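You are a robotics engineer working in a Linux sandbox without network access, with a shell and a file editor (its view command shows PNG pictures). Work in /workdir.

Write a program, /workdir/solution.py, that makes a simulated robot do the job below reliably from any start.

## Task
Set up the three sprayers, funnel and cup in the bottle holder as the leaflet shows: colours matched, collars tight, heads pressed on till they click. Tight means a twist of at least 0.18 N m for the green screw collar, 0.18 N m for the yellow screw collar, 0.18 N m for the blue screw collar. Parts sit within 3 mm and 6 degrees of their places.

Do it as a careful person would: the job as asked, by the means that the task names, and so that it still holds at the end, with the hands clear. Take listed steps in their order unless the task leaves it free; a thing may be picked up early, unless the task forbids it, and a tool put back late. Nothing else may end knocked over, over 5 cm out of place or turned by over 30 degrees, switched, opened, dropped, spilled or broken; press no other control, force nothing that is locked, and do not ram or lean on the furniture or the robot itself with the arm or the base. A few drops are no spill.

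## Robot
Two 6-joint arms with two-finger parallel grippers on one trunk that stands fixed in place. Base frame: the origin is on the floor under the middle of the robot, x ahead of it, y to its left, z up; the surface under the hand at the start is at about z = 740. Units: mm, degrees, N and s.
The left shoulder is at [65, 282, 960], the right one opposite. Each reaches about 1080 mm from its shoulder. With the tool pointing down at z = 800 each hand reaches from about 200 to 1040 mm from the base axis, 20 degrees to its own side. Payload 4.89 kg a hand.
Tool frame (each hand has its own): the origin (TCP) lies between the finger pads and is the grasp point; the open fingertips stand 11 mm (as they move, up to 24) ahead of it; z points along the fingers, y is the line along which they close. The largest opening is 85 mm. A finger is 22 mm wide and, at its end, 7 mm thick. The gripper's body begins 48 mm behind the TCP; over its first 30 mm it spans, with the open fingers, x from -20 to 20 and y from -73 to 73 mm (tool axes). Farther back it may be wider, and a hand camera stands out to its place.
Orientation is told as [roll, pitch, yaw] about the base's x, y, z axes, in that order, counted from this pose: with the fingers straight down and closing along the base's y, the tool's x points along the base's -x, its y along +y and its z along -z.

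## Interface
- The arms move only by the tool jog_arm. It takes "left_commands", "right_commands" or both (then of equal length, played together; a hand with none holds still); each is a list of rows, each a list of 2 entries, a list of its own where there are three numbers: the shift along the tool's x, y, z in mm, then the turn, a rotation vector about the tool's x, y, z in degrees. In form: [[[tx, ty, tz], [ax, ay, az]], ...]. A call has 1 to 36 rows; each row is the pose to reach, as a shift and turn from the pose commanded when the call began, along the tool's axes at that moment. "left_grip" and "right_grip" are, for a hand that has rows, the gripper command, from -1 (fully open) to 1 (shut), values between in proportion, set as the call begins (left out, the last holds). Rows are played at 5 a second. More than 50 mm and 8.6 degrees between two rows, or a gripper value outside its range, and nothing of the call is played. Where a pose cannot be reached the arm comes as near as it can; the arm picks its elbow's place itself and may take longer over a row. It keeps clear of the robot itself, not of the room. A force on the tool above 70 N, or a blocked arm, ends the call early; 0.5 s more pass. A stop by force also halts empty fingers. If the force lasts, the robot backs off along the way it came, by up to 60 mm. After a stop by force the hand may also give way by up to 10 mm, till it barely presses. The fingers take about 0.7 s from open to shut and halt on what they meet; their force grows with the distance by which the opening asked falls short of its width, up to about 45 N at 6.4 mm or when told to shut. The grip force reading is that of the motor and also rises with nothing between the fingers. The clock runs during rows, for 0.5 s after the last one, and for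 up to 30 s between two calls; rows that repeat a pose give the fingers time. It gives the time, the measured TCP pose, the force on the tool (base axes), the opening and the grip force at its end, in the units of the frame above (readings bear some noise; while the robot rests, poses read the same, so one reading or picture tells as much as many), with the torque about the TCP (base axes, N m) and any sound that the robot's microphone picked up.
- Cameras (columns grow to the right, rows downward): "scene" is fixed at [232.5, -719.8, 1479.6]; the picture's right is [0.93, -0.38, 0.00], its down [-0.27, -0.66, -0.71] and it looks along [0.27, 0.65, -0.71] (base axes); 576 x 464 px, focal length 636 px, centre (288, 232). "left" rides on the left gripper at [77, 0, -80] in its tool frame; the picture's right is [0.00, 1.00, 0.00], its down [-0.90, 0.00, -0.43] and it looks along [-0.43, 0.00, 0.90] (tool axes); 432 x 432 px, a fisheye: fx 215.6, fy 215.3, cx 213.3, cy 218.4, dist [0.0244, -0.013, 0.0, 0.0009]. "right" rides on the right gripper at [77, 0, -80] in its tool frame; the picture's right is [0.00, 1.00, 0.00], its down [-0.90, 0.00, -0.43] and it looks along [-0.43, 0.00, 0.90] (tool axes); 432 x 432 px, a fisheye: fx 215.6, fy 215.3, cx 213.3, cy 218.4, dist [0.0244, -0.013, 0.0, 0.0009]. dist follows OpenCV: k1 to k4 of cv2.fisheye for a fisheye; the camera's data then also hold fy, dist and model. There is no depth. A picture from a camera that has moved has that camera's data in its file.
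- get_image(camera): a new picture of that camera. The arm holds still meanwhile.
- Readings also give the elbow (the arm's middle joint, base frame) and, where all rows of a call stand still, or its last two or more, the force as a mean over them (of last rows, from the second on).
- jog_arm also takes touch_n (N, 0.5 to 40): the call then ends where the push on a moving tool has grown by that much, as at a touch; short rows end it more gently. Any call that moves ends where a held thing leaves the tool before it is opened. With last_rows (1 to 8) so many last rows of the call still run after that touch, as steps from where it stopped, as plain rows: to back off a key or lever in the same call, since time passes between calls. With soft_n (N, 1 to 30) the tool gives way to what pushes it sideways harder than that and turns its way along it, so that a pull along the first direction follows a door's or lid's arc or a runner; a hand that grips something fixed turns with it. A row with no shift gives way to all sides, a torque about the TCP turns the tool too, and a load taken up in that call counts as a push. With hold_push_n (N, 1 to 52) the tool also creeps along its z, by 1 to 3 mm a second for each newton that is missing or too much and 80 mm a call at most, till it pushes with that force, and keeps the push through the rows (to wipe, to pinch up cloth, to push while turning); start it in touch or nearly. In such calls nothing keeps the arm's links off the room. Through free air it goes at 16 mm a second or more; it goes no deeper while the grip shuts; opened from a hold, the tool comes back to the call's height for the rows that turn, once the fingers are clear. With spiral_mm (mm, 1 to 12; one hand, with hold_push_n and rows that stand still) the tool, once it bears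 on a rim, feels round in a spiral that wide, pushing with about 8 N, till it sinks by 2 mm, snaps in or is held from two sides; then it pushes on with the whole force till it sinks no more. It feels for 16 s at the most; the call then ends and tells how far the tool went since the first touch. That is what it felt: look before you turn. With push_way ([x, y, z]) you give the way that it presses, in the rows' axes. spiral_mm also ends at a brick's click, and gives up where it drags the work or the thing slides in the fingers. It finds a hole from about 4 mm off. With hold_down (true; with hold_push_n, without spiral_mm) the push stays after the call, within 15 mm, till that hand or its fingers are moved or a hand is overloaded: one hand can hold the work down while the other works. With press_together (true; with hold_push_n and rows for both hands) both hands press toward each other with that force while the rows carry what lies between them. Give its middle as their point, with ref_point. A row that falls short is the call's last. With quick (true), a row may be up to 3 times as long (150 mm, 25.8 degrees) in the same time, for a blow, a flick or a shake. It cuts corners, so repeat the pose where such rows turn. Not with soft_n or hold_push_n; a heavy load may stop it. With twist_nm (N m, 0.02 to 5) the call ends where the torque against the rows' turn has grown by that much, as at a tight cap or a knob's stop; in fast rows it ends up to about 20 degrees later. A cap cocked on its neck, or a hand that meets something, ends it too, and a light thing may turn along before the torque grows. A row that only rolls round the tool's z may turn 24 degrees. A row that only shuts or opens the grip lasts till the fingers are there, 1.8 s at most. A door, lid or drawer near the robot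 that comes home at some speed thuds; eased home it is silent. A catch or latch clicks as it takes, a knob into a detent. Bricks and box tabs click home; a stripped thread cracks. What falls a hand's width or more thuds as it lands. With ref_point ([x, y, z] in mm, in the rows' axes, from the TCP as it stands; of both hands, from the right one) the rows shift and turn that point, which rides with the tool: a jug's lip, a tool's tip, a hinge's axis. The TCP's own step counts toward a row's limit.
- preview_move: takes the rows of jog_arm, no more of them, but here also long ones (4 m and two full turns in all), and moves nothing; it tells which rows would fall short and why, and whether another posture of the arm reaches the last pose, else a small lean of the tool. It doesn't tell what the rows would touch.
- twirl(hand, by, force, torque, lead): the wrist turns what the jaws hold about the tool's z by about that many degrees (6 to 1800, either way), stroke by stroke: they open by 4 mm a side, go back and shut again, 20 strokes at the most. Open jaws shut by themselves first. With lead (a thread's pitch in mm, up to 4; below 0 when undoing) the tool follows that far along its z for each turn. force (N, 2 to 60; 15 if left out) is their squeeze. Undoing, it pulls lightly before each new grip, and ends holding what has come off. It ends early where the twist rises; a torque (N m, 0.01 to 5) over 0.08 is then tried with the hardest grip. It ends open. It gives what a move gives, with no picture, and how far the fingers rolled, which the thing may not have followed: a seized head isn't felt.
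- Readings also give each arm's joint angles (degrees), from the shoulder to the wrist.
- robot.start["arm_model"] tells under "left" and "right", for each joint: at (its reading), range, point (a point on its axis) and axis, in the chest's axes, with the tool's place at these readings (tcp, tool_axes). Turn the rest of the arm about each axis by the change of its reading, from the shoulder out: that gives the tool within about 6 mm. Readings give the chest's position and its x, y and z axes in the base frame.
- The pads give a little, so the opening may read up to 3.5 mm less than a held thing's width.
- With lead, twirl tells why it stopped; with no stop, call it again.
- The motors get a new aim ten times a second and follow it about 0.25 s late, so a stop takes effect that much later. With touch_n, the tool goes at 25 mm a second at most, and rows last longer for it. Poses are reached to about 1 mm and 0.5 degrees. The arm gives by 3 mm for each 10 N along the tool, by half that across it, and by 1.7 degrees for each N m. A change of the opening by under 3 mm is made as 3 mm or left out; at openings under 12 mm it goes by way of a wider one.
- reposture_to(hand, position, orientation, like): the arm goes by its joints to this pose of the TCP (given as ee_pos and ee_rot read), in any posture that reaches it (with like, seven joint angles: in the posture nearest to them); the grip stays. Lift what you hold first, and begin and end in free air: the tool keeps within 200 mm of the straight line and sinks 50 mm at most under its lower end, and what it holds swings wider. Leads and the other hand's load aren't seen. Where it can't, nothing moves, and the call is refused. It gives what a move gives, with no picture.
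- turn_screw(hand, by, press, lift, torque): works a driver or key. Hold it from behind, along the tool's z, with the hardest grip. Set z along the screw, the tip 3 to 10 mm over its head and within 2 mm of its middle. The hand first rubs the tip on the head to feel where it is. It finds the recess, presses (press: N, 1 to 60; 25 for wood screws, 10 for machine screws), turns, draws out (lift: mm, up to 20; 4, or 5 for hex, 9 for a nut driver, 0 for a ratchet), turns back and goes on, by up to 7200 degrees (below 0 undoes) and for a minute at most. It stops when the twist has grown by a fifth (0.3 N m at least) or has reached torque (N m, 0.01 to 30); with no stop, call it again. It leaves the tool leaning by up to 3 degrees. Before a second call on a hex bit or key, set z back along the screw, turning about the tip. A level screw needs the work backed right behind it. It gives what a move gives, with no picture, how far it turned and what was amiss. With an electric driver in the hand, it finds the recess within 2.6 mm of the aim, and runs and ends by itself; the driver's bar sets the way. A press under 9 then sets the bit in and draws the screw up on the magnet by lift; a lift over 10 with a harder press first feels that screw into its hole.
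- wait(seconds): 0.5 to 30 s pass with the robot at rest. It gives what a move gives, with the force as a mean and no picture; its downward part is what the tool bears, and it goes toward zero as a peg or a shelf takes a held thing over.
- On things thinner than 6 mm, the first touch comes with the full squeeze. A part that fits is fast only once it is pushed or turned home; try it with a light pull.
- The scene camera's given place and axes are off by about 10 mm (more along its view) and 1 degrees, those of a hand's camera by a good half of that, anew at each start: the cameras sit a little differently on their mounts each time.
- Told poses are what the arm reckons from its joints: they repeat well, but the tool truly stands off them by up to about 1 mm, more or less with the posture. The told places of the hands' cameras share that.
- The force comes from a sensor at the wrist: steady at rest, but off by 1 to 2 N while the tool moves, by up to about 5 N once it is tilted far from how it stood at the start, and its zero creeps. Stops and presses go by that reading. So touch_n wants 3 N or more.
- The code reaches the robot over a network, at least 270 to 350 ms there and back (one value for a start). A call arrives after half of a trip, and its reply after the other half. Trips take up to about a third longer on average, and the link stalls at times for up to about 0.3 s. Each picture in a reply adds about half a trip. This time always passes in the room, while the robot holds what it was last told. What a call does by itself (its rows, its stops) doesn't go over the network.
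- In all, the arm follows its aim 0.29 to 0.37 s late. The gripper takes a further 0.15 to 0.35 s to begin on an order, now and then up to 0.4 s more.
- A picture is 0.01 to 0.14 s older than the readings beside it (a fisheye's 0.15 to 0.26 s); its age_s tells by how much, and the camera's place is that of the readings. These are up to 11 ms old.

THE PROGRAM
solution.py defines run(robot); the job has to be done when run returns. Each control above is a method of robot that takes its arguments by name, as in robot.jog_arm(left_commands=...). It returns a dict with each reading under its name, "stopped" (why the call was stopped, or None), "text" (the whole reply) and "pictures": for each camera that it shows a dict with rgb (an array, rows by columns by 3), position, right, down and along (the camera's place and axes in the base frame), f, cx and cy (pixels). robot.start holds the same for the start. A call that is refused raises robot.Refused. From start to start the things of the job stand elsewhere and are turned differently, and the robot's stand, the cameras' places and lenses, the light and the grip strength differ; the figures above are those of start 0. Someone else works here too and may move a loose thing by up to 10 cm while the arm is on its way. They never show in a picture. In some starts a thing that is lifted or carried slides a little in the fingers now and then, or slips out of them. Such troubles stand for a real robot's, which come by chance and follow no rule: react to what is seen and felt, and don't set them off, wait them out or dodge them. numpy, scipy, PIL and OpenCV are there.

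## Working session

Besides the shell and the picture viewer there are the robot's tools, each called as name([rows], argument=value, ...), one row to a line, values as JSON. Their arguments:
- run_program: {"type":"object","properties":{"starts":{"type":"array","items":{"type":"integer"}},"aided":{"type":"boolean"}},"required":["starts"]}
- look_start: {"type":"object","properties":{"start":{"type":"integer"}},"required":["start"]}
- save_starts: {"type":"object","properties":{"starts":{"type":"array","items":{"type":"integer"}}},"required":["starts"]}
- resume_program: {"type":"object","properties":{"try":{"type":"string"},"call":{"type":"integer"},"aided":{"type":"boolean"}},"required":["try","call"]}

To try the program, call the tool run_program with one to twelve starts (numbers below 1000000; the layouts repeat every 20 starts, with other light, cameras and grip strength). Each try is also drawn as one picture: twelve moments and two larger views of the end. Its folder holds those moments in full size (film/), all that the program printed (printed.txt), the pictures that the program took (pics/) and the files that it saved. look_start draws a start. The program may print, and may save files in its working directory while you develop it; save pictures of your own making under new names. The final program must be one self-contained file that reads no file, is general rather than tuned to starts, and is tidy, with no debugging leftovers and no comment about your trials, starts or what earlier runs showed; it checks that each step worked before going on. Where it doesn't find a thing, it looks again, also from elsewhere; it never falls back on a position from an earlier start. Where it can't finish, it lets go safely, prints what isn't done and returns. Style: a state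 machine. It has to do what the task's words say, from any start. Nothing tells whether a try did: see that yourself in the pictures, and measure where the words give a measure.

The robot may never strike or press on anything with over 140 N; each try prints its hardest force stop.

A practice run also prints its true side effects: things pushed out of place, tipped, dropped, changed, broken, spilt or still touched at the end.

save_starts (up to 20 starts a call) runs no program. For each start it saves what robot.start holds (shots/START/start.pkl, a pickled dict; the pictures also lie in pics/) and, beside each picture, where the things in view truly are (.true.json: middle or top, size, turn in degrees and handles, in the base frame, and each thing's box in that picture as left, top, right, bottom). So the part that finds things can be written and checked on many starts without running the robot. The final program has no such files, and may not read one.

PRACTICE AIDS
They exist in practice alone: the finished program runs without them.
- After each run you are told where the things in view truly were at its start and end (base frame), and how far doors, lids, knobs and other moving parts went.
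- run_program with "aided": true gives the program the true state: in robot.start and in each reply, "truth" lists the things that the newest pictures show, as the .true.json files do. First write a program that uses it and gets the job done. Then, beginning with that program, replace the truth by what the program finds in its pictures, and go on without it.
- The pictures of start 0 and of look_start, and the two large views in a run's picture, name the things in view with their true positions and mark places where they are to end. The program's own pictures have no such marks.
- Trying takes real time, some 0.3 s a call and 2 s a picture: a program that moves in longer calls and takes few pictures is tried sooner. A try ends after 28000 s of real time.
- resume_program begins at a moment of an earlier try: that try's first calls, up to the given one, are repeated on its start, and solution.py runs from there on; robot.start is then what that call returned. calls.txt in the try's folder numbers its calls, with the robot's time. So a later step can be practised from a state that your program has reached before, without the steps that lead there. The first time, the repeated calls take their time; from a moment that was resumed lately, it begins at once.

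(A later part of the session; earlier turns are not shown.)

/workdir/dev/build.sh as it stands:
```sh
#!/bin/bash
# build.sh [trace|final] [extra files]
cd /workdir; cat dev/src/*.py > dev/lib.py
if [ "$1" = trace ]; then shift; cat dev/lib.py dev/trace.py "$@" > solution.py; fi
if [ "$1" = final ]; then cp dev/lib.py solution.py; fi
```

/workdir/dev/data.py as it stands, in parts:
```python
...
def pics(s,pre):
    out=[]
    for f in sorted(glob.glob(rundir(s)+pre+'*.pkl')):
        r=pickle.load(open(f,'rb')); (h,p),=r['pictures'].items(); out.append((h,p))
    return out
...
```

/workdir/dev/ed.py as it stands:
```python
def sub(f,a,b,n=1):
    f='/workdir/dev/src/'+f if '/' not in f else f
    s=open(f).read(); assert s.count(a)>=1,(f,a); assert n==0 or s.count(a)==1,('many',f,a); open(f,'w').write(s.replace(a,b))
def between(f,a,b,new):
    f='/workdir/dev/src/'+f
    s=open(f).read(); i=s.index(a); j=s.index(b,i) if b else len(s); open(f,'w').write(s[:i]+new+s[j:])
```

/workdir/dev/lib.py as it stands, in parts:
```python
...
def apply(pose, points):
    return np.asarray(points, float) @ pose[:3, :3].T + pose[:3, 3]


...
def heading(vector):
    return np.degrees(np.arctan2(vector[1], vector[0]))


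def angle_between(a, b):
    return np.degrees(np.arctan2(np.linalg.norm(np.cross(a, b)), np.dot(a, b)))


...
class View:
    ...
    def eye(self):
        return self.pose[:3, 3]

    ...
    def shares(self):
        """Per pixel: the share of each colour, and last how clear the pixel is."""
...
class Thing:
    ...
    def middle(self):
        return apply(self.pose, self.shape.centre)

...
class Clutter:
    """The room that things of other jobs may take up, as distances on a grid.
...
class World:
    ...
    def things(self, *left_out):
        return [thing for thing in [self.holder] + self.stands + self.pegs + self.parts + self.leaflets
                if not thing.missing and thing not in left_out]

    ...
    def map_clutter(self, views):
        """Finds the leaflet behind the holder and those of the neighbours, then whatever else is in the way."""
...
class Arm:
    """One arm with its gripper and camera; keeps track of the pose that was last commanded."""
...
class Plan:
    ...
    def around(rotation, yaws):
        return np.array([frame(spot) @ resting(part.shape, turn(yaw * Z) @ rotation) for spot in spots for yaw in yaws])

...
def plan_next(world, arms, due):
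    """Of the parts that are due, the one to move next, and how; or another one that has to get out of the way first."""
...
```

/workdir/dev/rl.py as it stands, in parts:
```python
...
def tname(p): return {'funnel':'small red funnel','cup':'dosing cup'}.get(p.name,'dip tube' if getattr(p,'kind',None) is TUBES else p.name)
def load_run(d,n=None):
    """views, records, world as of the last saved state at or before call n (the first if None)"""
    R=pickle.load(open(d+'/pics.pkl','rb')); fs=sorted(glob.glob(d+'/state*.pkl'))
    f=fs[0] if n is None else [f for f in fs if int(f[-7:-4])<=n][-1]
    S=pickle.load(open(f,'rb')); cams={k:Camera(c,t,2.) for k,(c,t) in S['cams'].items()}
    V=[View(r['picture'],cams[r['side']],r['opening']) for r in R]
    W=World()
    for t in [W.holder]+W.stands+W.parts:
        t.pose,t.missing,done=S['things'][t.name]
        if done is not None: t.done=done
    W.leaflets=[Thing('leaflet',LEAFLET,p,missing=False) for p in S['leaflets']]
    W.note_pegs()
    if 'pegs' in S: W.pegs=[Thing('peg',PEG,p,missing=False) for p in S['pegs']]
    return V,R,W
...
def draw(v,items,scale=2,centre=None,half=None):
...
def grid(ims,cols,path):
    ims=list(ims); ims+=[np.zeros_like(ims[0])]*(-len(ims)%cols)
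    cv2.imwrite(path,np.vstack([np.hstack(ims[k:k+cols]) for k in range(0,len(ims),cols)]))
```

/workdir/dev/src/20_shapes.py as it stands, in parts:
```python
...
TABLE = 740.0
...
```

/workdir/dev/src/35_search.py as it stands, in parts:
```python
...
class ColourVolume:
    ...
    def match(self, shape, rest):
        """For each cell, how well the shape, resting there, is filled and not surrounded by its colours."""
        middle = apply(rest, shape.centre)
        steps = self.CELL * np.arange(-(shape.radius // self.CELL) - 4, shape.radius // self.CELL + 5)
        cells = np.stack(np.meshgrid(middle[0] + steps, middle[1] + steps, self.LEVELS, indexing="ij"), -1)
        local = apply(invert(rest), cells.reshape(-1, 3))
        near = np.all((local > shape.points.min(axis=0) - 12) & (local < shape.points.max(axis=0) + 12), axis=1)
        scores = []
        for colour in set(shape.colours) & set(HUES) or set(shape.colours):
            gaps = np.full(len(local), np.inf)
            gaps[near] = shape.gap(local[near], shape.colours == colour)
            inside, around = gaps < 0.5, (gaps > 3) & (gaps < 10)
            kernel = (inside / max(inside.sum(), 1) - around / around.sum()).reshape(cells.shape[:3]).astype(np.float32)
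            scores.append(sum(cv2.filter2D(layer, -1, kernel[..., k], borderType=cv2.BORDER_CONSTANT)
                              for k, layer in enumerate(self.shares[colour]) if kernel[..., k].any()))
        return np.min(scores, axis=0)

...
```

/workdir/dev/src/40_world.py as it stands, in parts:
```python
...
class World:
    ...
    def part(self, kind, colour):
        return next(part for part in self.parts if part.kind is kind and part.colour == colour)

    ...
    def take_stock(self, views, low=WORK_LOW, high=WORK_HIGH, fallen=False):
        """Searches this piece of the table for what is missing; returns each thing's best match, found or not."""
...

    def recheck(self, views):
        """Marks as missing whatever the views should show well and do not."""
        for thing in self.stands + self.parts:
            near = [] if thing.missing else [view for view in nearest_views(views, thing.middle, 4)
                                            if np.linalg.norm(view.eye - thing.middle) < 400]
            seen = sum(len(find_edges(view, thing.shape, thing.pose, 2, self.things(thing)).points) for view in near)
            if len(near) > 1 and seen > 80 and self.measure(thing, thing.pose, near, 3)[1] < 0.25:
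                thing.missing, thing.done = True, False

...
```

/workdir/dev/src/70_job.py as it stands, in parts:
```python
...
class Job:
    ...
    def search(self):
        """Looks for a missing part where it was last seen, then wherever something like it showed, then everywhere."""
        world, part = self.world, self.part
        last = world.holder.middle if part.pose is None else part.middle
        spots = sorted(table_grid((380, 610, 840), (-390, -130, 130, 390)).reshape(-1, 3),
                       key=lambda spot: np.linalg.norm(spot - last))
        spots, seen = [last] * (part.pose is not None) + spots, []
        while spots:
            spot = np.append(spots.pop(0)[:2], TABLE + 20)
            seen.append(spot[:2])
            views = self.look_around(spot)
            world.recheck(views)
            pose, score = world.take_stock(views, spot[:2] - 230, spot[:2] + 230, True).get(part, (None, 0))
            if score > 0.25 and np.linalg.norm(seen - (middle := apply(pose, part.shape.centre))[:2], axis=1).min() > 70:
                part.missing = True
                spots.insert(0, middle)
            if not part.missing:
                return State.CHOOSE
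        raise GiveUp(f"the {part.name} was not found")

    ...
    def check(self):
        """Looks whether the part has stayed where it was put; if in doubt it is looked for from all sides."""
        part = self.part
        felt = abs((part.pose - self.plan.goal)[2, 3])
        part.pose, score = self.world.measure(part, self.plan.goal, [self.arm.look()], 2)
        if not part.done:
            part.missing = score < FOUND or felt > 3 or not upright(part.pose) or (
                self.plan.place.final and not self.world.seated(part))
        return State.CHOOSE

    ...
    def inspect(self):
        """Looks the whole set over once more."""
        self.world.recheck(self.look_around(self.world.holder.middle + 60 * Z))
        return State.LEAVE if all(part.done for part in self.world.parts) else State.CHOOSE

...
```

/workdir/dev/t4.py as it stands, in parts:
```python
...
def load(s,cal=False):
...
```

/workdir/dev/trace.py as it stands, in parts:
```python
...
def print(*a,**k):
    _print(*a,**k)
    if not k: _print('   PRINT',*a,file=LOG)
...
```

```bash
cd /workdir/dev && cat > /tmp/e.py <<'E'
from ed import *
sub('35_search.py','around / around.sum())','around / max(around.sum(), 1))')
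sub('40_world.py','''    def recheck(self, views):
        """Marks as missing whatever the views should show well and do not."""
        for thing in self.stands + self.parts:''','''    def recheck(self, things, views):
        """Marks as missing those things that the views should show well and do not."""
        for thing in things:''')
sub('70_job.py','world.recheck(views)','world.recheck(world.stands + [other for other in world.parts if not other.done], views)')
sub('70_job.py','self.world.recheck(self.look_around','self.world.recheck(self.world.parts, self.look_around')
sub('70_job.py','felt = abs((part.pose - self.plan.goal)[2, 3])','felt = (part.pose - self.plan.goal)[2, 3]')
sub('70_job.py','or felt > 3 or','or not -7 < felt < 3 or')
E
PYTHONPATH=. python3 /tmp/e.py && bash build.sh && cat > t19.py <<'E'
# t19.py RUN part [max groups]: replays the SEARCH pictures for a part
from rl import *
run,name=sys.argv[1],sys.argv[2]; most=int(sys.argv[3]) if len(sys.argv)>3 else 3; skip=int(sys.argv[4]) if len(sys.argv)>4 else 0
R=pickle.load(open(run+'/pics.pkl','rb'))
idx=[i for i,r in enumerate(R) if r['state']=='SEARCH' and r['part']==name][skip:]
V,R,W=load_run(run,R[idx[0]]['n']); part=[p for p in W.parts if p.name==name][0]; part.tries=1
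ims=[]
for g in range(0,min(len(idx),4*most),4):
    views=[V[i] for i in idx[g:g+4]]
    pts=[]
    for v in views:
        d=v.tool[:3,:3]@np.array([-.3,0,.954]); pts.append(v.eye+d*(TABLE+20-v.eye[2])/d[2])
    spot=np.median(pts,axis=0); part.missing=True; t=time.time()
    pose,score=W.take_stock(views,spot[:2]-230,spot[:2]+230,True).get(part,(None,0))
    tr=[(t_['centre'],t_.get('yaw'),t_.get('tilt')) for t_ in R[idx[g]]['truth'] if t_['name']==tname(part)]
    print(idx[g],spot.round(),'score %.2f'%score,None if pose is None else (apply(pose,part.shape.centre).round(),round(angle_between(pose[:3,2],Z)),round(heading(pose[:3,2]))),'truth',tr,'%.0fs'%(time.time()-t),flush=True)
    if not part.missing:
        ims+=[draw(v,[(part.shape,part.pose)],2,part.middle,70) for v in views]; break
if ims: grid(ims,4,'/workdir/v/a.png')
E
export OMP_NUM_THREADS=1; (python3 t19.py ../runs/014_start7 "yellow dip tube" 5; python3 t19.py ../runs/014_start7 "blue dip tube" 5) > /tmp/o1 2>&1 & (python3 t19.py ../runs/014_start8 "green dip tube" 5; python3 t19.py ../runs/014_start11 "yellow dip tube" 5) > /tmp/o2 2>&1; wait; cat /tmp/o1 /tmp/o2
```

```text
Traceback (most recent call last):
  File "/workdir/dev/t19.py", line 14, in <module>
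    pose,score=W.take_stock(views,spot[:2]-230,spot[:2]+230,True).get(part,(None,0))
               ~~~~~~~~~~~~^^^^^^^^^^^^^^^^^^^^^^^^^^^^^^^^^^^^^^
  File "/workdir/dev/lib.py", line 926, in take_stock
    fits += self.fallen_matches(thing, views, volume)
            ~~~~~~~~~~~~~~~~~~~^^^^^^^^^^^^^^^^^^^^^^
  File "/workdir/dev/lib.py", line 912, in fallen_matches
    guesses = volume.candidates(part.shape, tumbles(part, 0) + tumbles(part, HOLDER_TOP)[::2], 4, 24 * (1 + part.sides % 4))
  File "/workdir/dev/lib.py", line 698, in candidates
    scores = np.stack([self.match(shape, rest) for rest in rests])
                       ~~~~~~~~~~^^^^^^^^^^^^^
  File "/workdir/dev/lib.py", line 694, in match
    return np.min(scores, axis=0)
           ~~~~~~^^^^^^^^^^^^^^^^
ValueError: setting an array element with a sequence. The requested array has an inhomogeneous shape after 1 dimensions. The detected shape was (2,) + inhomogeneous part.
Traceback (most recent call last):
  File "/workdir/dev/t19.py", line 6, in <module>
    V,R,W=load_run(run,R[idx[0]]['n']); part=[p for p in W.parts if p.name==name][0]; part.tries=1
          ~~~~~~~~^^^^^^^^^^^^^^^^^^^^
  File "/workdir/dev/rl.py", line 14, in load_run
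    t.pose,t.missing,done=S['things'][t.name]
                          ~~~~~~~~~~~^^^^^^^^
KeyError: 'yellow dip tube'
Traceback (most recent call last):
  File "/workdir/dev/t19.py", line 14, in <module>
    pose,score=W.take_stock(views,spot[:2]-230,spot[:2]+230,True).get(part,(None,0))
               ~~~~~~~~~~~~^^^^^^^^^^^^^^^^^^^^^^^^^^^^^^^^^^^^^^
  File "/workdir/dev/lib.py", line 926, in take_stock
    fits += self.fallen_matches(thing, views, volume)
            ~~~~~~~~~~~~~~~~~~~^^^^^^^^^^^^^^^^^^^^^^
  File "/workdir/dev/lib.py", line 912, in fallen_matches
    guesses = volume.candidates(part.shape, tumbles(part, 0) + tumbles(part, HOLDER_TOP)[::2], 4, 24 * (1 + part.sides % 4))
  File "/workdir/dev/lib.py", line 698, in candidates
    scores = np.stack([self.match(shape, rest) for rest in rests])
                       ~~~~~~~~~~^^^^^^^^^^^^^
  File "/workdir/dev/lib.py", line 694, in match
    return np.min(scores, axis=0)
           ~~~~~~^^^^^^^^^^^^^^^^
ValueError: setting an array element with a sequence. The requested array has an inhomogeneous shape after 1 dimensions. The detected shape was (2,) + inhomogeneous part.
Traceback (most recent call last):
  File "/workdir/dev/t19.py", line 14, in <module>
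    pose,score=W.take_stock(views,spot[:2]-230,spot[:2]+230,True).get(part,(None,0))
               ~~~~~~~~~~~~^^^^^^^^^^^^^^^^^^^^^^^^^^^^^^^^^^^^^^
  File "/workdir/dev/lib.py", line 926, in take_stock
    fits += self.fallen_matches(thing, views, volume)
            ~~~~~~~~~~~~~~~~~~~^^^^^^^^^^^^^^^^^^^^^^
  File "/workdir/dev/lib.py", line 912, in fallen_matches
    guesses = volume.candidates(part.shape, tumbles(part, 0) + tumbles(part, HOLDER_TOP)[::2], 4, 24 * (1 + part.sides % 4))
  File "/workdir/dev/lib.py", line 698, in candidates
    scores = np.stack([self.match(shape, rest) for rest in rests])
                       ~~~~~~~~~~^^^^^^^^^^^^^
  File "/workdir/dev/lib.py", line 694, in match
    return np.min(scores, axis=0)
           ~~~~~~^^^^^^^^^^^^^^^^
ValueError: setting an array element with a sequence. The requested array has an inhomogeneous shape after 1 dimensions. The detected shape was (2,) + inhomogeneous part.
```

```bash
cd /workdir/dev && cat > /tmp/e.py <<'E'
from ed import *
sub('35_search.py','''            scores.append(sum(cv2.filter2D(layer, -1, kernel[..., k], borderType=cv2.BORDER_CONSTANT)
                              for k, layer in enumerate(self.shares[colour]) if kernel[..., k].any()))
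        return np.min(scores, axis=0)''','''            score = np.minimum(score, sum(cv2.filter2D(layer, -1, kernel[..., k], borderType=cv2.BORDER_CONSTANT)
                                          for k, layer in enumerate(self.shares[colour]) if kernel[..., k].any()))
        return score''')
sub('35_search.py','        scores = []\n','        score = np.ones(self.shares.shape[2:], np.float32)\n')
sub('/workdir/dev/rl.py',"""    for t in [W.holder]+W.stands+W.parts:
""","""    W.parts=[p for p in W.parts if p.name in S['things']]
    for t in [W.holder]+W.stands+W.parts:
""")
E
PYTHONPATH=. python3 /tmp/e.py && bash build.sh 
export OMP_NUM_THREADS=1; (python3 t19.py ../runs/014_start7 "yellow dip tube" 5; python3 t19.py ../runs/014_start7 "blue dip tube" 5) > /tmp/o1 2>&1 & (python3 t19.py ../runs/014_start8 "green dip tube" 5; python3 t19.py ../runs/014_start11 "yellow dip tube" 5) > /tmp/o2 2>&1; wait; cat /tmp/o1 /tmp/o2
```

```text
95 [752.  93. 760.] score 0.28 (array([875., -80., 809.]), 65, -123) truth [([730.0, 141.0, 816.0], -135.0, 0), ([839.0, 147.0, 748.0], -166.0, 86), ([925.0, 317.0, 811.0], -108.0, 0)] 24s
99 [842. 131. 760.] score 0.62 (array([840., 147., 748.]), 86, -70) truth [([730.0, 141.0, 816.0], -135.0, 0), ([839.0, 147.0, 748.0], -166.0, 86), ([925.0, 317.0, 811.0], -108.0, 0)] 20s
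149 [872. 220. 760.] score 0.72 (array([810., 167., 748.]), 86, 86) truth [([730.0, 141.0, 816.0], -135.0, 0), ([839.0, 147.0, 748.0], -166.0, 86), ([810.0, 166.0, 748.0], 177.0, 86)] 21s
61 [730. 138. 760.] score 0.67 (array([848.,  72., 748.]), 86, 83) truth [([702.0, 317.0, 811.0], -66.0, 0), ([754.0, 341.0, 811.0], -66.0, 0), ([849.0, 73.0, 748.0], 160.0, 86)] 24s
86 [689.  88. 760.] score 0.81 (array([749., 262., 748.]), 86, 14) truth [([661.0, 288.0, 811.0], -72.0, 0), ([749.0, 262.0, 748.0], -76.0, 86), ([679.0, 90.0, 816.0], -88.0, 0)] 21s
```

```bash
cd /workdir && bash dev/build.sh trace
```

```text
(no output)
```

run_program(starts=[12,13,14,15,16,17,18,19,20,23,24,27], aided=true)

```text
start 12: the program ran to its end; ended at 1109 s after 352 calls; force stops 0; side effects: none; picture: runs/015_start12/film.png
truly, at the start (base frame, mm): green bottle middle [729.0, 174.0, 800.0], turned -175.0 degrees; green neck ring middle [813.0, 2.0, 745.0], turned -96.0 degrees; dip tube middle [719.0, 261.0, 811.0], turned -82.0 degrees; yellow bottle middle [798.0, 118.0, 800.0], turned -96.0 degrees; yellow neck ring middle [375.0, 78.0, 745.0], turned 67.0 degrees; dip tube middle [776.0, 269.0, 811.0], turned -82.0 degrees; blue bottle middle [538.0, 291.0, 800.0], turned 77.0 degrees; blue neck ring middle [529.0, 97.0, 745.0], turned -39.0 degrees; dip tube middle [832.0, 277.0, 811.0], turned -82.0 degrees; dosing cup middle [573.0, -1.0, 768.0], turned 58.0 degrees; small red funnel middle [721.0, -46.0, 777.0], turned 81.0 degrees; green screw collar middle [828.0, -164.0, 757.0], turned -14.0 degrees; green spray head middle [824.0, -273.0, 796.0], turned -86.0 degrees; yellow screw collar middle [568.0, -265.0, 757.0], turned 47.0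 degrees; yellow spray head middle [674.0, -283.0, 796.0], turned -86.0 degrees; blue screw collar middle [812.0, -88.0, 757.0], turned 60.0 degrees
truly, at the end (base frame, mm): green bottle middle [730.0, 40.0, 806.0], turned -90.0 degrees; green neck ring middle [730.0, 40.0, 849.0], turned -125.0 degrees; yellow bottle middle [730.0, -50.0, 806.0], turned -89.0 degrees; yellow neck ring middle [731.0, -51.0, 849.0], turned 37.0 degrees; blue bottle middle [730.0, -140.0, 806.0], turned 91.0 degrees; blue neck ring middle [730.0, -140.0, 849.0], turned -60.0 degrees; dosing cup middle [664.0, -5.0, 774.0], turned 58.0 degrees; small red funnel middle [663.0, -95.0, 782.0], turned 80.0 degrees; green screw collar middle [730.0, 40.0, 874.0], turned 30.0 degrees; green spray head middle [730.0, 29.0, 897.0], turned -90.0 degrees; yellow screw collar middle [730.0, -50.0, 874.0], turned 47.0 degrees; yellow spray head middle [730.0, -61.0, 897.0], turned -90.0 degrees; blue screw collar middle [730.0, -140.0, 874.0], turned -88.0 degrees; blue spray head middle [730.0, -151.0, 897.0], turned -90.0 degrees; vacuum motor unit middle [630.0, -500.0, 808.0], turned -90.0 degrees; brush spacer middle [575.0, 435.0, 745.0], turned -90.0 degrees
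The green screw collar is not in the fingers.
The sprayer set is complete.

start 13: the program ran to its end; ended at 935 s after 299 calls; force stops 0; side effects: none; picture: runs/015_start13/film.png
truly, at the start (base frame, mm): green bottle middle [860.0, 207.0, 800.0], turned 112.0 degrees; green neck ring middle [702.0, -277.0, 745.0], turned -176.0 degrees; dip tube middle [652.0, 198.0, 811.0], turned -94.0 degrees; yellow bottle middle [539.0, -7.0, 800.0], turned 95.0 degrees; yellow neck ring middle [472.0, 82.0, 745.0], turned -83.0 degrees; dip tube middle [709.0, 195.0, 811.0], turned -94.0 degrees; blue bottle middle [545.0, -99.0, 800.0], turned -84.0 degrees; blue neck ring middle [482.0, -217.0, 745.0], turned 86.0 degrees; dip tube middle [766.0, 191.0, 811.0], turned -94.0 degrees; dosing cup middle [738.0, -123.0, 768.0], turned 99.0 degrees; small red funnel middle [394.0, 45.0, 771.0], turned -20.0 degrees; green screw collar middle [464.0, -394.0, 757.0], turned 16.0 degrees; green spray head middle [727.0, -363.0, 796.0], turned -88.0 degrees; yellow screw collar middle [737.0, 42.0, 757.0], turned 99.0 degrees; yellow spray head middle [577.0, -368.0, 796.0], turned -88.0 degrees; blue screw collar middle [367.0, -306.0, 757.0], turned 109.0 degrees
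truly, at the end (base frame, mm): green bottle middle [680.0, -9.0, 806.0], turned 90.0 degrees; green neck ring middle [680.0, -10.0, 849.0], turned 139.0 degrees; dip tube middle [681.0, -190.0, 816.0], turned -121.0 degrees; yellow bottle middle [681.0, -100.0, 806.0], turned 90.0 degrees; yellow neck ring middle [680.0, -100.0, 849.0], turned -114.0 degrees; dip tube middle [680.0, -9.0, 816.0], turned -119.0 degrees; blue bottle middle [681.0, -190.0, 806.0], turned -91.0 degrees; blue neck ring middle [681.0, -190.0, 849.0], turned 86.0 degrees; dip tube middle [681.0, -100.0, 816.0], turned -120.0 degrees; dosing cup middle [614.0, -54.0, 774.0], turned 115.0 degrees; small red funnel middle [613.0, -145.0, 782.0], turned -50.0 degrees; green screw collar middle [680.0, -9.0, 874.0], turned 44.0 degrees; green spray head middle [681.0, -20.0, 897.0], turned -90.0 degrees; yellow screw collar middle [681.0, -100.0, 874.0], turned 95.0 degrees; yellow spray head middle [681.0, -111.0, 897.0], turned -90.0 degrees; blue screw collar middle [681.0, -190.0, 874.0], turned 95.0 degrees
The sprayer set is complete.

start 14: the program ran to its end; ended at 1138 s after 347 calls; force stops 0; side effects: none; picture: runs/015_start14/film.png
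truly, at the start (base frame, mm): green bottle middle [765.0, 16.0, 800.0], turned 15.0 degrees; green neck ring middle [356.0, -166.0, 745.0], turned 125.0 degrees; dip tube middle [766.0, 165.0, 811.0], turned -82.0 degrees; yellow bottle middle [893.0, 273.0, 800.0], turned -67.0 degrees; yellow neck ring middle [340.0, -5.0, 745.0], turned 73.0 degrees; dip tube middle [823.0, 172.0, 811.0], turned -82.0 degrees; blue bottle middle [443.0, -10.0, 800.0], turned 154.0 degrees; blue neck ring middle [531.0, -265.0, 745.0], turned -50.0 degrees; dip tube middle [879.0, 180.0, 811.0], turned -82.0 degrees; dosing cup middle [490.0, -341.0, 768.0], turned -173.0 degrees; small red funnel middle [437.0, -113.0, 771.0], turned 15.0 degrees; green screw collar middle [739.0, -186.0, 757.0], turned -47.0 degrees; green spray head middle [763.0, -321.0, 796.0], turned -90.0 degrees; yellow screw collar middle [526.0, -180.0, 757.0], turned -168.0 degrees; yellow spray head middle [613.0, -322.0, 796.0], turned -90.0 degrees; blue screw collar middle [354.0, -298.0, 757.0], turned -67.0 degrees
truly, at the end (base frame, mm): green bottle middle [681.0, -10.0, 806.0], turned 0.0 degrees; green neck ring middle [680.0, -10.0, 849.0], turned 139.0 degrees; dip tube middle [680.0, -99.0, 816.0], turned -105.0 degrees; yellow bottle middle [680.0, -99.0, 806.0], turned 1.0 degrees; yellow neck ring middle [680.0, -100.0, 849.0], turned 104.0 degrees; dip tube middle [680.0, -190.0, 816.0], turned -103.0 degrees; blue bottle middle [680.0, -189.0, 806.0], turned 91.0 degrees; blue neck ring middle [680.0, -190.0, 849.0], turned -32.0 degrees; dip tube middle [680.0, -10.0, 816.0], turned -104.0 degrees; dosing cup middle [614.0, -55.0, 774.0], turned -157.0 degrees; small red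 funnel middle [613.0, -145.0, 782.0], turned 0.0 degrees; green screw collar middle [681.0, -10.0, 874.0], turned -36.0 degrees; green spray head middle [681.0, -21.0, 897.0], turned -90.0 degrees; yellow screw collar middle [680.0, -99.0, 874.0], turned 178.0 degrees; yellow spray head middle [680.0, -110.0, 897.0], turned -90.0 degrees; blue screw collar middle [680.0, -189.0, 874.0], turned -76.0 degrees
The yellow neck ring is no longer where it was.
The sprayer set is complete.

start 15: the program ran to its end; ended at 919 s after 299 calls; force stops 0; side effects: none; picture: runs/015_start15/film.png
truly, at the start (base frame, mm): green bottle middle [537.0, 73.0, 800.0], turned -114.0 degrees; green neck ring middle [552.0, -146.0, 745.0], turned -136.0 degrees; dip tube middle [643.0, 206.0, 811.0], turned -96.0 degrees; yellow bottle middle [511.0, 294.0, 800.0], turned 25.0 degrees; yellow neck ring middle [465.0, 34.0, 745.0], turned -179.0 degrees; dip tube middle [700.0, 200.0, 811.0], turned -96.0 degrees; blue bottle middle [906.0, 211.0, 800.0], turned -70.0 degrees; blue neck ring middle [767.0, 34.0, 745.0], turned 106.0 degrees; dip tube middle [757.0, 194.0, 811.0], turned -96.0 degrees; dosing cup middle [517.0, -20.0, 768.0], turned 9.0 degrees; small red funnel middle [378.0, 43.0, 771.0], turned 151.0 degrees; green screw collar middle [479.0, -407.0, 757.0], turned 48.0 degrees; green spray head middle [717.0, -269.0, 796.0], turned -88.0 degrees; yellow screw collar middle [329.0, -218.0, 757.0], turned 80.0 degrees; yellow spray head middle [567.0, -275.0, 796.0], turned -88.0 degrees; blue screw collar middle [418.0, -70.0, 757.0], turned 38.0 degrees
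truly, at the end (base frame, mm): green bottle middle [679.0, 39.0, 806.0], turned -90.0 degrees; green neck ring middle [679.0, 39.0, 849.0], turned -120.0 degrees; dip tube middle [680.0, -50.0, 816.0], turned -119.0 degrees; yellow bottle middle [680.0, -50.0, 806.0], turned 1.0 degrees; yellow neck ring middle [680.0, -50.0, 849.0], turned 167.0 degrees; dip tube middle [680.0, 39.0, 816.0], turned -104.0 degrees; blue bottle middle [680.0, -140.0, 806.0], turned 1.0 degrees; blue neck ring middle [679.0, -140.0, 849.0], turned 166.0 degrees; dip tube middle [680.0, -140.0, 816.0], turned -119.0 degrees; dosing cup middle [613.0, -4.0, 774.0], turned 9.0 degrees; small red funnel middle [613.0, -94.0, 783.0], turned 121.0 degrees; green screw collar middle [679.0, 39.0, 874.0], turned 75.0 degrees; green spray head middle [679.0, 29.0, 897.0], turned -89.0 degrees; yellow screw collar middle [680.0, -50.0, 874.0], turned 60.0 degrees; yellow spray head middle [680.0, -61.0, 897.0], turned -90.0 degrees; blue screw collar middle [680.0, -140.0, 874.0], turned 6.0 degrees
The sprayer set is complete.

start 16: the program ran to its end; ended at 984 s after 305 calls; force stops 0; side effects: none; picture: runs/015_start16/film.png
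truly, at the start (base frame, mm): green bottle middle [797.0, -48.0, 800.0], turned -110.0 degrees; green neck ring middle [596.0, 17.0, 745.0], turned 85.0 degrees; dip tube middle [738.0, 375.0, 811.0], turned -111.0 degrees; yellow bottle middle [796.0, 127.0, 800.0], turned 98.0 degrees; yellow neck ring middle [620.0, 371.0, 745.0], turned 150.0 degrees; dip tube middle [791.0, 355.0, 811.0], turned -111.0 degrees; blue bottle middle [601.0, 89.0, 800.0], turned -27.0 degrees; blue neck ring middle [543.0, 226.0, 745.0], turned -82.0 degrees; dip tube middle [844.0, 334.0, 811.0], turned -111.0 degrees; dosing cup middle [534.0, -201.0, 768.0], turned 61.0 degrees; small red funnel middle [411.0, 49.0, 771.0], turned -6.0 degrees; green screw collar middle [660.0, 237.0, 757.0], turned 68.0 degrees; green spray head middle [753.0, -168.0, 796.0], turned -85.0 degrees; yellow screw collar middle [468.0, 160.0, 757.0], turned -108.0 degrees; yellow spray head middle [604.0, -181.0, 796.0], turned -85.0 degrees; blue screw collar middle [561.0, -68.0, 757.0], turned -123.0 degrees
truly, at the end (base frame, mm): green bottle middle [731.0, 140.0, 806.0], turned -90.0 degrees; green neck ring middle [731.0, 139.0, 849.0], turned 84.0 degrees; yellow bottle middle [730.0, 50.0, 806.0], turned 91.0 degrees; yellow neck ring middle [732.0, 50.0, 849.0], turned 121.0 degrees; blue bottle middle [731.0, -40.0, 806.0], turned -90.0 degrees; blue neck ring middle [731.0, -40.0, 849.0], turned -51.0 degrees; dip tube middle [731.0, -40.0, 816.0], turned -149.0 degrees; dosing cup middle [663.0, 95.0, 774.0], turned 76.0 degrees; small red funnel middle [663.0, 5.0, 782.0], turned -6.0 degrees; green screw collar middle [731.0, 140.0, 874.0], turned 33.0 degrees; green spray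 head middle [731.0, 129.0, 897.0], turned -90.0 degrees; yellow screw collar middle [730.0, 50.0, 874.0], turned -122.0 degrees; yellow spray head middle [730.0, 39.0, 897.0], turned -90.0 degrees; blue screw collar middle [731.0, -40.0, 874.0], turned -175.0 degrees; blue spray head middle [731.0, -51.0, 896.0], turned -90.0 degrees; new filter middle [550.0, -510.0, 770.0], turned -90.0 degrees
The green bottle has slid in the fingers.
The sprayer set is complete.

start 17: the program ran to its end; ended at 984 s after 319 calls; force stops 0; side effects: none; picture: runs/015_start17/film.png
truly, at the start (base frame, mm): green bottle middle [628.0, 136.0, 800.0], turned -11.0 degrees; green neck ring middle [536.0, 44.0, 745.0], turned 131.0 degrees; dip tube middle [807.0, 293.0, 811.0], turned -100.0 degrees; yellow bottle middle [719.0, 209.0, 800.0], turned -104.0 degrees; yellow neck ring middle [821.0, 201.0, 745.0], turned 178.0 degrees; dip tube middle [863.0, 283.0, 811.0], turned -100.0 degrees; blue bottle middle [508.0, 244.0, 800.0], turned -2.0 degrees; blue neck ring middle [707.0, 288.0, 745.0], turned 176.0 degrees; dip tube middle [919.0, 273.0, 811.0], turned -100.0 degrees; dosing cup middle [530.0, -271.0, 768.0], turned 88.0 degrees; small red funnel middle [541.0, 165.0, 771.0], turned 136.0 degrees; green screw collar middle [842.0, -74.0, 757.0], turned -78.0 degrees; green spray head middle [821.0, -231.0, 796.0], turned -94.0 degrees; yellow screw collar middle [645.0, -14.0, 757.0], turned 82.0 degrees; yellow spray head middle [672.0, -221.0, 796.0], turned -94.0 degrees; blue screw collar middle [558.0, -68.0, 757.0], turned 48.0 degrees
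truly, at the end (base frame, mm): green bottle middle [779.0, 90.0, 806.0], turned 0.0 degrees; green neck ring middle [780.0, 89.0, 849.0], turned 147.0 degrees; yellow bottle middle [780.0, 0.0, 806.0], turned -90.0 degrees; yellow neck ring middle [780.0, 0.0, 849.0], turned 118.0 degrees; blue bottle middle [781.0, -90.0, 806.0], turned -90.0 degrees; blue neck ring middle [781.0, -90.0, 849.0], turned 148.0 degrees; dosing cup middle [714.0, 44.0, 774.0], turned 118.0 degrees; small red funnel middle [713.0, -45.0, 782.0], turned 121.0 degrees; green screw collar middle [779.0, 90.0, 874.0], turned -61.0 degrees; green spray head middle [779.0, 79.0, 897.0], turned -90.0 degrees; yellow screw collar middle [779.0, 0.0, 874.0], turned 63.0 degrees; yellow spray head middle [780.0, -11.0, 897.0], turned -90.0 degrees; blue screw collar middle [781.0, -90.0, 874.0], turned 34.0 degrees; blue spray head middle [781.0, -101.0, 897.0], turned -90.0 degrees; vacuum motor unit middle [680.0, -450.0, 808.0], turned -90.0 degrees; new filter middle [600.0, -560.0, 770.0], turned -90.0 degrees
The sprayer set is complete.

start 18: the program ran to its end; ended at 1004 s after 320 calls; force stops 0; side effects: none; picture: runs/015_start18/film.png
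truly, at the start (base frame, mm): green bottle middle [762.0, 213.0, 800.0], turned 2.0 degrees; green neck ring middle [467.0, -292.0, 745.0], turned 148.0 degrees; dip tube middle [635.0, 289.0, 811.0], turned -86.0 degrees; yellow bottle middle [927.0, 328.0, 800.0], turned 146.0 degrees; yellow neck ring middle [375.0, 22.0, 745.0], turned -8.0 degrees; dip tube middle [692.0, 293.0, 811.0], turned -86.0 degrees; blue bottle middle [517.0, -5.0, 800.0], turned -70.0 degrees; blue neck ring middle [563.0, -166.0, 745.0], turned 27.0 degrees; dip tube middle [749.0, 298.0, 811.0], turned -86.0 degrees; dosing cup middle [532.0, -100.0, 768.0], turned 64.0 degrees; small red funnel middle [459.0, 313.0, 771.0], turned -53.0 degrees; green screw collar middle [753.0, -24.0, 757.0], turned -115.0 degrees; green spray head middle [697.0, -268.0, 796.0], turned -93.0 degrees; yellow screw collar middle [403.0, 118.0, 757.0], turned 163.0 degrees; yellow spray head middle [548.0, -260.0, 796.0], turned -93.0 degrees; blue screw collar middle [461.0, -128.0, 757.0], turned 93.0 degrees
truly, at the end (base frame, mm): green bottle middle [679.0, 89.0, 806.0], turned 89.0 degrees; green neck ring middle [679.0, 89.0, 849.0], turned 178.0 degrees; yellow bottle middle [680.0, 0.0, 806.0], turned -179.0 degrees; yellow neck ring middle [680.0, 0.0, 849.0], turned -19.0 degrees; blue bottle middle [680.0, -90.0, 806.0], turned -90.0 degrees; blue neck ring middle [679.0, -91.0, 849.0], turned 12.0 degrees; dosing cup middle [614.0, 44.0, 774.0], turned 79.0 degrees; small red funnel middle [613.0, -45.0, 782.0], turned -81.0 degrees; green screw collar middle [679.0, 89.0, 874.0], turned -156.0 degrees; green spray head middle [679.0, 79.0, 897.0], turned -90.0 degrees; yellow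 screw collar middle [680.0, 0.0, 874.0], turned 143.0 degrees; yellow spray head middle [680.0, -10.0, 897.0], turned -90.0 degrees; blue screw collar middle [680.0, -90.0, 874.0], turned 72.0 degrees; blue spray head middle [680.0, -101.0, 897.0], turned -90.0 degrees; vacuum motor unit middle [580.0, -450.0, 808.0], turned -90.0 degrees; new filter middle [500.0, -560.0, 770.0], turned -90.0 degrees
The yellow neck ring is not in the fingers.
The sprayer set is complete.

start 19: the program ran to its end; ended at 921 s after 299 calls; force stops 0; side effects: none; picture: runs/015_start19/film.png
truly, at the start (base frame, mm): green bottle middle [508.0, -57.0, 800.0], turned 17.0 degrees; green neck ring middle [584.0, 197.0, 745.0], turned 64.0 degrees; dip tube middle [637.0, 330.0, 811.0], turned -85.0 degrees; yellow bottle middle [413.0, 224.0, 800.0], turned 106.0 degrees; yellow neck ring middle [395.0, -87.0, 745.0], turned -75.0 degrees; dip tube middle [693.0, 334.0, 811.0], turned -85.0 degrees; blue bottle middle [671.0, 189.0, 800.0], turned -16.0 degrees; blue neck ring middle [491.0, 335.0, 745.0], turned -166.0 degrees; dip tube middle [750.0, 339.0, 811.0], turned -85.0 degrees; dosing cup middle [448.0, -213.0, 768.0], turned -141.0 degrees; small red funnel middle [765.0, 230.0, 771.0], turned -38.0 degrees; green screw collar middle [561.0, -170.0, 757.0], turned -34.0 degrees; green spray head middle [738.0, -263.0, 796.0], turned -85.0 degrees; yellow screw collar middle [531.0, 123.0, 757.0], turned 4.0 degrees; yellow spray head middle [588.0, -276.0, 796.0], turned -85.0 degrees; blue screw collar middle [532.0, 34.0, 757.0], turned 2.0 degrees
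truly, at the end (base frame, mm): green bottle middle [680.0, 90.0, 806.0], turned 90.0 degrees; green neck ring middle [679.0, 91.0, 849.0], turned 62.0 degrees; yellow bottle middle [680.0, 0.0, 806.0], turned 90.0 degrees; yellow neck ring middle [680.0, 0.0, 849.0], turned -75.0 degrees; blue bottle middle [680.0, -90.0, 806.0], turned 1.0 degrees; blue neck ring middle [681.0, -90.0, 849.0], turned 165.0 degrees; dosing cup middle [614.0, 45.0, 774.0], turned -126.0 degrees; small red funnel middle [613.0, -45.0, 782.0], turned -68.0 degrees; green screw collar middle [680.0, 90.0, 874.0], turned -24.0 degrees; green spray head middle [680.0, 80.0, 897.0], turned -90.0 degrees; yellow screw collar middle [680.0, 0.0, 874.0], turned -32.0 degrees; yellow spray head middle [680.0, -10.0, 897.0], turned -90.0 degrees; blue screw collar middle [680.0, -90.0, 874.0], turned -26.0 degrees; blue spray head middle [680.0, -101.0, 897.0], turned -90.0 degrees; vacuum motor unit middle [580.0, -450.0, 808.0], turned -90.0 degrees; new filter middle [500.0, -560.0, 770.0], turned -90.0 degrees
The blue bottle has slid in the fingers.
The sprayer set is complete.

start 20: the program ran to its end; ended at 960 s after 305 calls; force stops 0; side effects: none; picture: runs/015_start20/film.png
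truly, at the start (base frame, mm): green bottle middle [544.0, 104.0, 800.0], turned -115.0 degrees; green neck ring middle [748.0, 93.0, 745.0], turned 78.0 degrees; dip tube middle [654.0, 275.0, 811.0], turned -83.0 degrees; yellow bottle middle [853.0, 294.0, 800.0], turned 60.0 degrees; yellow neck ring middle [755.0, 182.0, 745.0], turned 42.0 degrees; dip tube middle [710.0, 282.0, 811.0], turned -83.0 degrees; blue bottle middle [417.0, 73.0, 800.0], turned 102.0 degrees; blue neck ring middle [581.0, 290.0, 745.0], turned 31.0 degrees; dip tube middle [767.0, 290.0, 811.0], turned -83.0 degrees; dosing cup middle [406.0, -359.0, 768.0], turned -149.0 degrees; small red funnel middle [486.0, -72.0, 771.0], turned -116.0 degrees; green screw collar middle [556.0, -37.0, 757.0], turned 171.0 degrees; green spray head middle [703.0, -259.0, 796.0], turned -89.0 degrees; yellow screw collar middle [598.0, -145.0, 757.0], turned 112.0 degrees; yellow spray head middle [553.0, -261.0, 796.0], turned -89.0 degrees; blue screw collar middle [505.0, 326.0, 757.0], turned -35.0 degrees
truly, at the end (base frame, mm): green bottle middle [679.0, 89.0, 806.0], turned -90.0 degrees; green neck ring middle [679.0, 89.0, 849.0], turned -131.0 degrees; yellow bottle middle [681.0, -1.0, 806.0], turned 90.0 degrees; yellow neck ring middle [680.0, 0.0, 849.0], turned 27.0 degrees; blue bottle middle [680.0, -90.0, 806.0], turned 92.0 degrees; blue neck ring middle [681.0, -90.0, 849.0], turned -87.0 degrees; dosing cup middle [612.0, 45.0, 774.0], turned -104.0 degrees; small red funnel middle [613.0, -45.0, 782.0], turned -114.0 degrees; green screw collar middle [679.0, 89.0, 874.0], turned 141.0 degrees; green spray head middle [679.0, 79.0, 897.0], turned -90.0 degrees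; yellow screw collar middle [681.0, -1.0, 874.0], turned 41.0 degrees; yellow spray head middle [681.0, -11.0, 897.0], turned -90.0 degrees; blue screw collar middle [680.0, -90.0, 874.0], turned -76.0 degrees; blue spray head middle [680.0, -101.0, 897.0], turned -90.0 degrees; vacuum motor unit middle [580.0, -450.0, 808.0], turned -90.0 degrees; new filter middle [500.0, -560.0, 770.0], turned -90.0 degrees
The sprayer set is complete.

start 23: the program ran to its end; ended at 929 s after 302 calls; force stops 0; side effects: none; picture: runs/015_start23/film.png
truly, at the start (base frame, mm): green bottle middle [766.0, 58.0, 800.0], turned -78.0 degrees; green neck ring middle [515.0, 97.0, 745.0], turned -97.0 degrees; dip tube middle [681.0, 304.0, 811.0], turned -86.0 degrees; yellow bottle middle [886.0, 324.0, 800.0], turned -9.0 degrees; yellow neck ring middle [392.0, 152.0, 745.0], turned 24.0 degrees; dip tube middle [738.0, 308.0, 811.0], turned -86.0 degrees; blue bottle middle [764.0, 208.0, 800.0], turned -32.0 degrees; blue neck ring middle [591.0, 166.0, 745.0], turned -94.0 degrees; dip tube middle [795.0, 312.0, 811.0], turned -86.0 degrees; dosing cup middle [391.0, -274.0, 768.0], turned -44.0 degrees; small red funnel middle [594.0, 290.0, 771.0], turned -50.0 degrees; green screw collar middle [477.0, -59.0, 757.0], turned -131.0 degrees; green spray head middle [681.0, -229.0, 796.0], turned -96.0 degrees; yellow screw collar middle [436.0, -120.0, 757.0], turned 80.0 degrees; yellow spray head middle [532.0, -213.0, 796.0], turned -96.0 degrees; blue screw collar middle [479.0, 166.0, 757.0], turned -87.0 degrees
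truly, at the end (base frame, mm): green bottle middle [680.0, 90.0, 806.0], turned -89.0 degrees; green neck ring middle [680.0, 91.0, 849.0], turned -94.0 degrees; dip tube middle [680.0, -90.0, 816.0], turned -117.0 degrees; yellow bottle middle [680.0, 0.0, 806.0], turned 1.0 degrees; yellow neck ring middle [680.0, 0.0, 849.0], turned 10.0 degrees; blue bottle middle [680.0, -90.0, 806.0], turned 2.0 degrees; blue neck ring middle [680.0, -90.0, 849.0], turned -136.0 degrees; dosing cup middle [613.0, 45.0, 774.0], turned -14.0 degrees; small red funnel middle [613.0, -45.0, 782.0], turned -78.0 degrees; green screw collar middle [680.0, 90.0, 874.0], turned -135.0 degrees; green spray head middle [680.0, 80.0, 897.0], turned -90.0 degrees; yellow screw collar middle [680.0, 0.0, 874.0], turned 58.0 degrees; yellow spray head middle [680.0, -11.0, 897.0], turned -90.0 degrees; blue screw collar middle [680.0, -90.0, 874.0], turned -143.0 degrees; blue spray head middle [680.0, -101.0, 897.0], turned -90.0 degrees; vacuum motor unit middle [580.0, -450.0, 808.0], turned -90.0 degrees
The sprayer set is complete.

start 24: the program ran to its end; ended at 921 s after 297 calls; force stops 0; side effects: none; picture: runs/015_start24/film.png
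truly, at the start (base frame, mm): green bottle middle [765.0, 187.0, 800.0], turned 117.0 degrees; green neck ring middle [419.0, 327.0, 745.0], turned 59.0 degrees; dip tube middle [658.0, 350.0, 811.0], turned -90.0 degrees; yellow bottle middle [880.0, 354.0, 800.0], turned 97.0 degrees; yellow neck ring middle [480.0, 171.0, 745.0], turned 161.0 degrees; dip tube middle [715.0, 350.0, 811.0], turned -90.0 degrees; blue bottle middle [341.0, 180.0, 800.0], turned 79.0 degrees; blue neck ring middle [509.0, -89.0, 745.0], turned 19.0 degrees; dip tube middle [772.0, 350.0, 811.0], turned -90.0 degrees; dosing cup middle [519.0, 104.0, 768.0], turned -155.0 degrees; small red funnel middle [568.0, 370.0, 771.0], turned -37.0 degrees; green screw collar middle [515.0, 29.0, 757.0], turned -81.0 degrees; green spray head middle [661.0, -177.0, 796.0], turned -84.0 degrees; yellow screw collar middle [407.0, 18.0, 757.0], turned 158.0 degrees; yellow spray head middle [511.0, -192.0, 796.0], turned -84.0 degrees; blue screw collar middle [434.0, 93.0, 757.0], turned -148.0 degrees
truly, at the end (base frame, mm): green bottle middle [680.0, 140.0, 806.0], turned 91.0 degrees; green neck ring middle [680.0, 139.0, 849.0], turned 46.0 degrees; yellow bottle middle [680.0, 50.0, 806.0], turned 91.0 degrees; yellow neck ring middle [679.0, 51.0, 849.0], turned 161.0 degrees; blue bottle middle [680.0, -39.0, 806.0], turned 91.0 degrees; blue neck ring middle [680.0, -39.0, 849.0], turned -10.0 degrees; dosing cup middle [613.0, 96.0, 774.0], turned -155.0 degrees; small red funnel middle [613.0, 5.0, 782.0], turned -82.0 degrees; green screw collar middle [680.0, 140.0, 874.0], turned -81.0 degrees; green spray head middle [680.0, 129.0, 897.0], turned -90.0 degrees; yellow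 screw collar middle [680.0, 50.0, 874.0], turned 123.0 degrees; yellow spray head middle [680.0, 40.0, 896.0], turned -90.0 degrees; blue screw collar middle [680.0, -39.0, 874.0], turned -167.0 degrees; blue spray head middle [680.0, -50.0, 897.0], turned -90.0 degrees; vacuum motor unit middle [580.0, -400.0, 808.0], turned -90.0 degrees; new filter middle [500.0, -510.0, 770.0], turned -90.0 degrees
The sprayer set is complete.

start 27: the program ran to its end; ended at 1010 s after 325 calls; force stops 0; side effects: none; picture: runs/015_start27/film.png
truly, at the start (base frame, mm): green bottle middle [797.0, 185.0, 800.0], turned 4.0 degrees; green neck ring middle [615.0, 185.0, 745.0], turned -12.0 degrees; dip tube middle [816.0, 351.0, 811.0], turned -108.0 degrees; yellow bottle middle [683.0, 304.0, 800.0], turned 40.0 degrees; yellow neck ring middle [565.0, -116.0, 745.0], turned 140.0 degrees; dip tube middle [871.0, 334.0, 811.0], turned -108.0 degrees; blue bottle middle [795.0, 45.0, 800.0], turned 113.0 degrees; blue neck ring middle [416.0, -118.0, 745.0], turned 119.0 degrees; dip tube middle [925.0, 317.0, 811.0], turned -108.0 degrees; dosing cup middle [467.0, -207.0, 768.0], turned -98.0 degrees; small red funnel middle [539.0, 186.0, 771.0], turned -80.0 degrees; green screw collar middle [612.0, -25.0, 757.0], turned 140.0 degrees; green spray head middle [820.0, -169.0, 796.0], turned -78.0 degrees; yellow screw collar middle [422.0, 179.0, 757.0], turned -34.0 degrees; yellow spray head middle [673.0, -201.0, 796.0], turned -78.0 degrees; blue screw collar middle [549.0, -193.0, 757.0], turned -11.0 degrees
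truly, at the end (base frame, mm): green bottle middle [730.0, 140.0, 806.0], turned -1.0 degrees; green neck ring middle [730.0, 139.0, 849.0], turned -14.0 degrees; yellow bottle middle [731.0, 50.0, 806.0], turned 1.0 degrees; yellow neck ring middle [730.0, 50.0, 849.0], turned 154.0 degrees; blue bottle middle [730.0, -40.0, 806.0], turned 90.0 degrees; blue neck ring middle [730.0, -40.0, 849.0], turned 122.0 degrees; dosing cup middle [663.0, 95.0, 774.0], turned -82.0 degrees; small red funnel middle [663.0, 5.0, 782.0], turned -95.0 degrees; green screw collar middle [730.0, 140.0, 874.0], turned 113.0 degrees; green spray head middle [730.0, 129.0, 897.0], turned -90.0 degrees; yellow screw collar middle [731.0, 50.0, 874.0], turned -52.0 degrees; yellow spray head middle [731.0, 39.0, 897.0], turned -90.0 degrees; blue screw collar middle [730.0, -40.0, 874.0], turned -29.0 degrees; blue spray head middle [730.0, -51.0, 897.0], turned -90.0 degrees; new filter middle [550.0, -510.0, 770.0], turned -90.0 degrees; vacuum motor unit middle [630.0, -400.0, 808.0], turned -90.0 degrees
The blue neck ring is not in the fingers.
The sprayer set is complete.
```

```bash
cd /workdir/dev && grep -A8 "not in the fingers" ../runs/015_start{12,18,27}/log.txt ../runs/014_start3/log.txt | grep -c . ; for d in 015_start12 015_start18 015_start27 014_start3; do grep -A14 "not in the fingers" ../runs/$d/log.txt | grep believed | head -1; done
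cat >> t19.py <<'E'
if not part.missing:
    W.map_clutter(V[:22]) if 0 else None
    V0,_,W0=load_run(run); W.clutter=Clutter(V0[:22],W0.things())
    pickle.dump((W,part.name),open('/workdir/dev/cache/case_%s_%s.pkl'%(run.split('/')[-1],name.replace(' ','_')),'wb'))
E
cat > t20.py <<'E'
# t20.py: plans for the saved fallen cases
from rl import *
arms=[Arm(Dummy,'left'),Arm(Dummy,'right')]
for f in sys.argv[1:] or sorted(glob.glob('/workdir/dev/cache/case_*.pkl')):
    W0,name=pickle.load(open(f,'rb')); W=World(); old={t.name:t for t in [W0.holder]+W0.stands+W0.parts}
    W.parts=[p for p in W.parts if p.name in old]
    for t in [W.holder]+W.stands+W.parts:
        t.pose,t.missing=old[t.name].pose,old[t.name].missing
        if t in W.parts: t.done,t.tries=old[t.name].done,old[t.name].tries
    W.pegs,W.leaflets,W.clutter=W0.pegs,W0.leaflets,W0.clutter
    part=[p for p in W.parts if p.name==name][0]; t=time.time()
    p,plan=plan_next(W,arms,[part])
    print(f.split('case_')[1],part.middle.round(),'tilt %.0f'%angle_between(part.pose[:3,2],Z),'cost %.2f'%plan.cost,'%.0fs'%(time.time()-t),end=' ')
    if np.isfinite(plan.cost): print(plan.arm.side,plan.hold,'leans',[round(angle_between((T@plan.grasp)[:3,2],-Z)) for T in (plan.start,plan.goal)],'place',plan.place.cost,plan.goal[:3,3].round())
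    else: print()
E
export OMP_NUM_THREADS=1; (python3 t19.py ../runs/014_start7 "yellow dip tube" 5 4; python3 t19.py ../runs/014_start7 "blue dip tube" 5;python3 t19.py ../runs/014_start7 "green screw collar" 5) > /tmp/o1 2>&1 & (python3 t19.py ../runs/014_start8 "green dip tube" 5; python3 t19.py ../runs/014_start11 "yellow dip tube" 5; python3 t19.py ../runs/014_start11 "green screw collar" 5) > /tmp/o2 2>&1; wait; cut -c1-200 /tmp/o1 /tmp/o2; python3 t20.py
```

```text
49
   believed yellow neck ring [336.2  64.8 746.2] tilt 0  truth [336.0, 65.0, 745.0] [740.0, 750.0] yaw -20.0 tilt 0
   believed funnel [611.8  47.1 774.3] tilt 26  truth [611.0, 45.0, 776.0] [733.0, 819.0] yaw -88.0 tilt 27
99 [842. 131. 760.] score 0.62 (array([840., 147., 748.]), 86, -70) truth [([730.0, 141.0, 816.0], -135.0, 0), ([839.0, 147.0, 748.0], -166.0, 86), ([925.0, 317.0, 811.0], -108.0, 0)] 20s
149 [872. 220. 760.] score 0.72 (array([810., 167., 748.]), 86, 86) truth [([730.0, 141.0, 816.0], -135.0, 0), ([839.0, 147.0, 748.0], -166.0, 86), ([810.0, 166.0, 748.0], 177.0, 86)] 21s
203 [732. 141. 760.] score 0.58 (array([687.,  39., 797.]), 180, -64) truth [([691.0, 37.0, 796.0], -139.0, 134)] 7s
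61 [730. 138. 760.] score 0.67 (array([848.,  72., 748.]), 86, 83) truth [([702.0, 317.0, 811.0], -66.0, 0), ([754.0, 341.0, 811.0], -66.0, 0), ([849.0, 73.0, 748.0], 160.0, 86)] 22s
86 [689.  88. 760.] score 0.81 (array([749., 262., 748.]), 86, 14) truth [([661.0, 288.0, 811.0], -72.0, 0), ([749.0, 262.0, 748.0], -76.0, 86), ([679.0, 90.0, 816.0], -88.0, 0)] 21s
148 [668.  71. 760.] score 0.58 (array([672.,  54., 802.]), 65, 58) truth [([665.0, 43.0, 797.0], 143.0, 90)] 10s
014_start11_green_screw_collar.pkl [672.  54. 802.] tilt 65 cost inf 1s 
014_start11_yellow_dip_tube.pkl [749. 262. 748.] tilt 86 cost inf 1s 
014_start7_blue_dip_tube.pkl [809. 167. 748.] tilt 86 cost 8.20 1s left Hold(middle=(0, 0, 118), width=24, depth=4.4, azimuth=0.0) leans [2, 2] place 8.0 [453. 223. 743.]
014_start7_green_screw_collar.pkl [687.  39. 797.] tilt 180 cost inf 1s 
014_start7_yellow_dip_tube.pkl [839. 147. 748.] tilt 86 cost 9.35 1s left Hold(middle=(0, 0, 85), width=6, depth=6, azimuth=0.0) leans [2, 2] place 8.0 [513.  -3. 743.]
014_start8_green_dip_tube.pkl [848.  72. 748.] tilt 86 cost 9.55 1s left Hold(middle=(0, 0, 30), width=6, depth=6, azimuth=0.0) leans [2, 2] place 8.0 [471. 180. 743.]
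```

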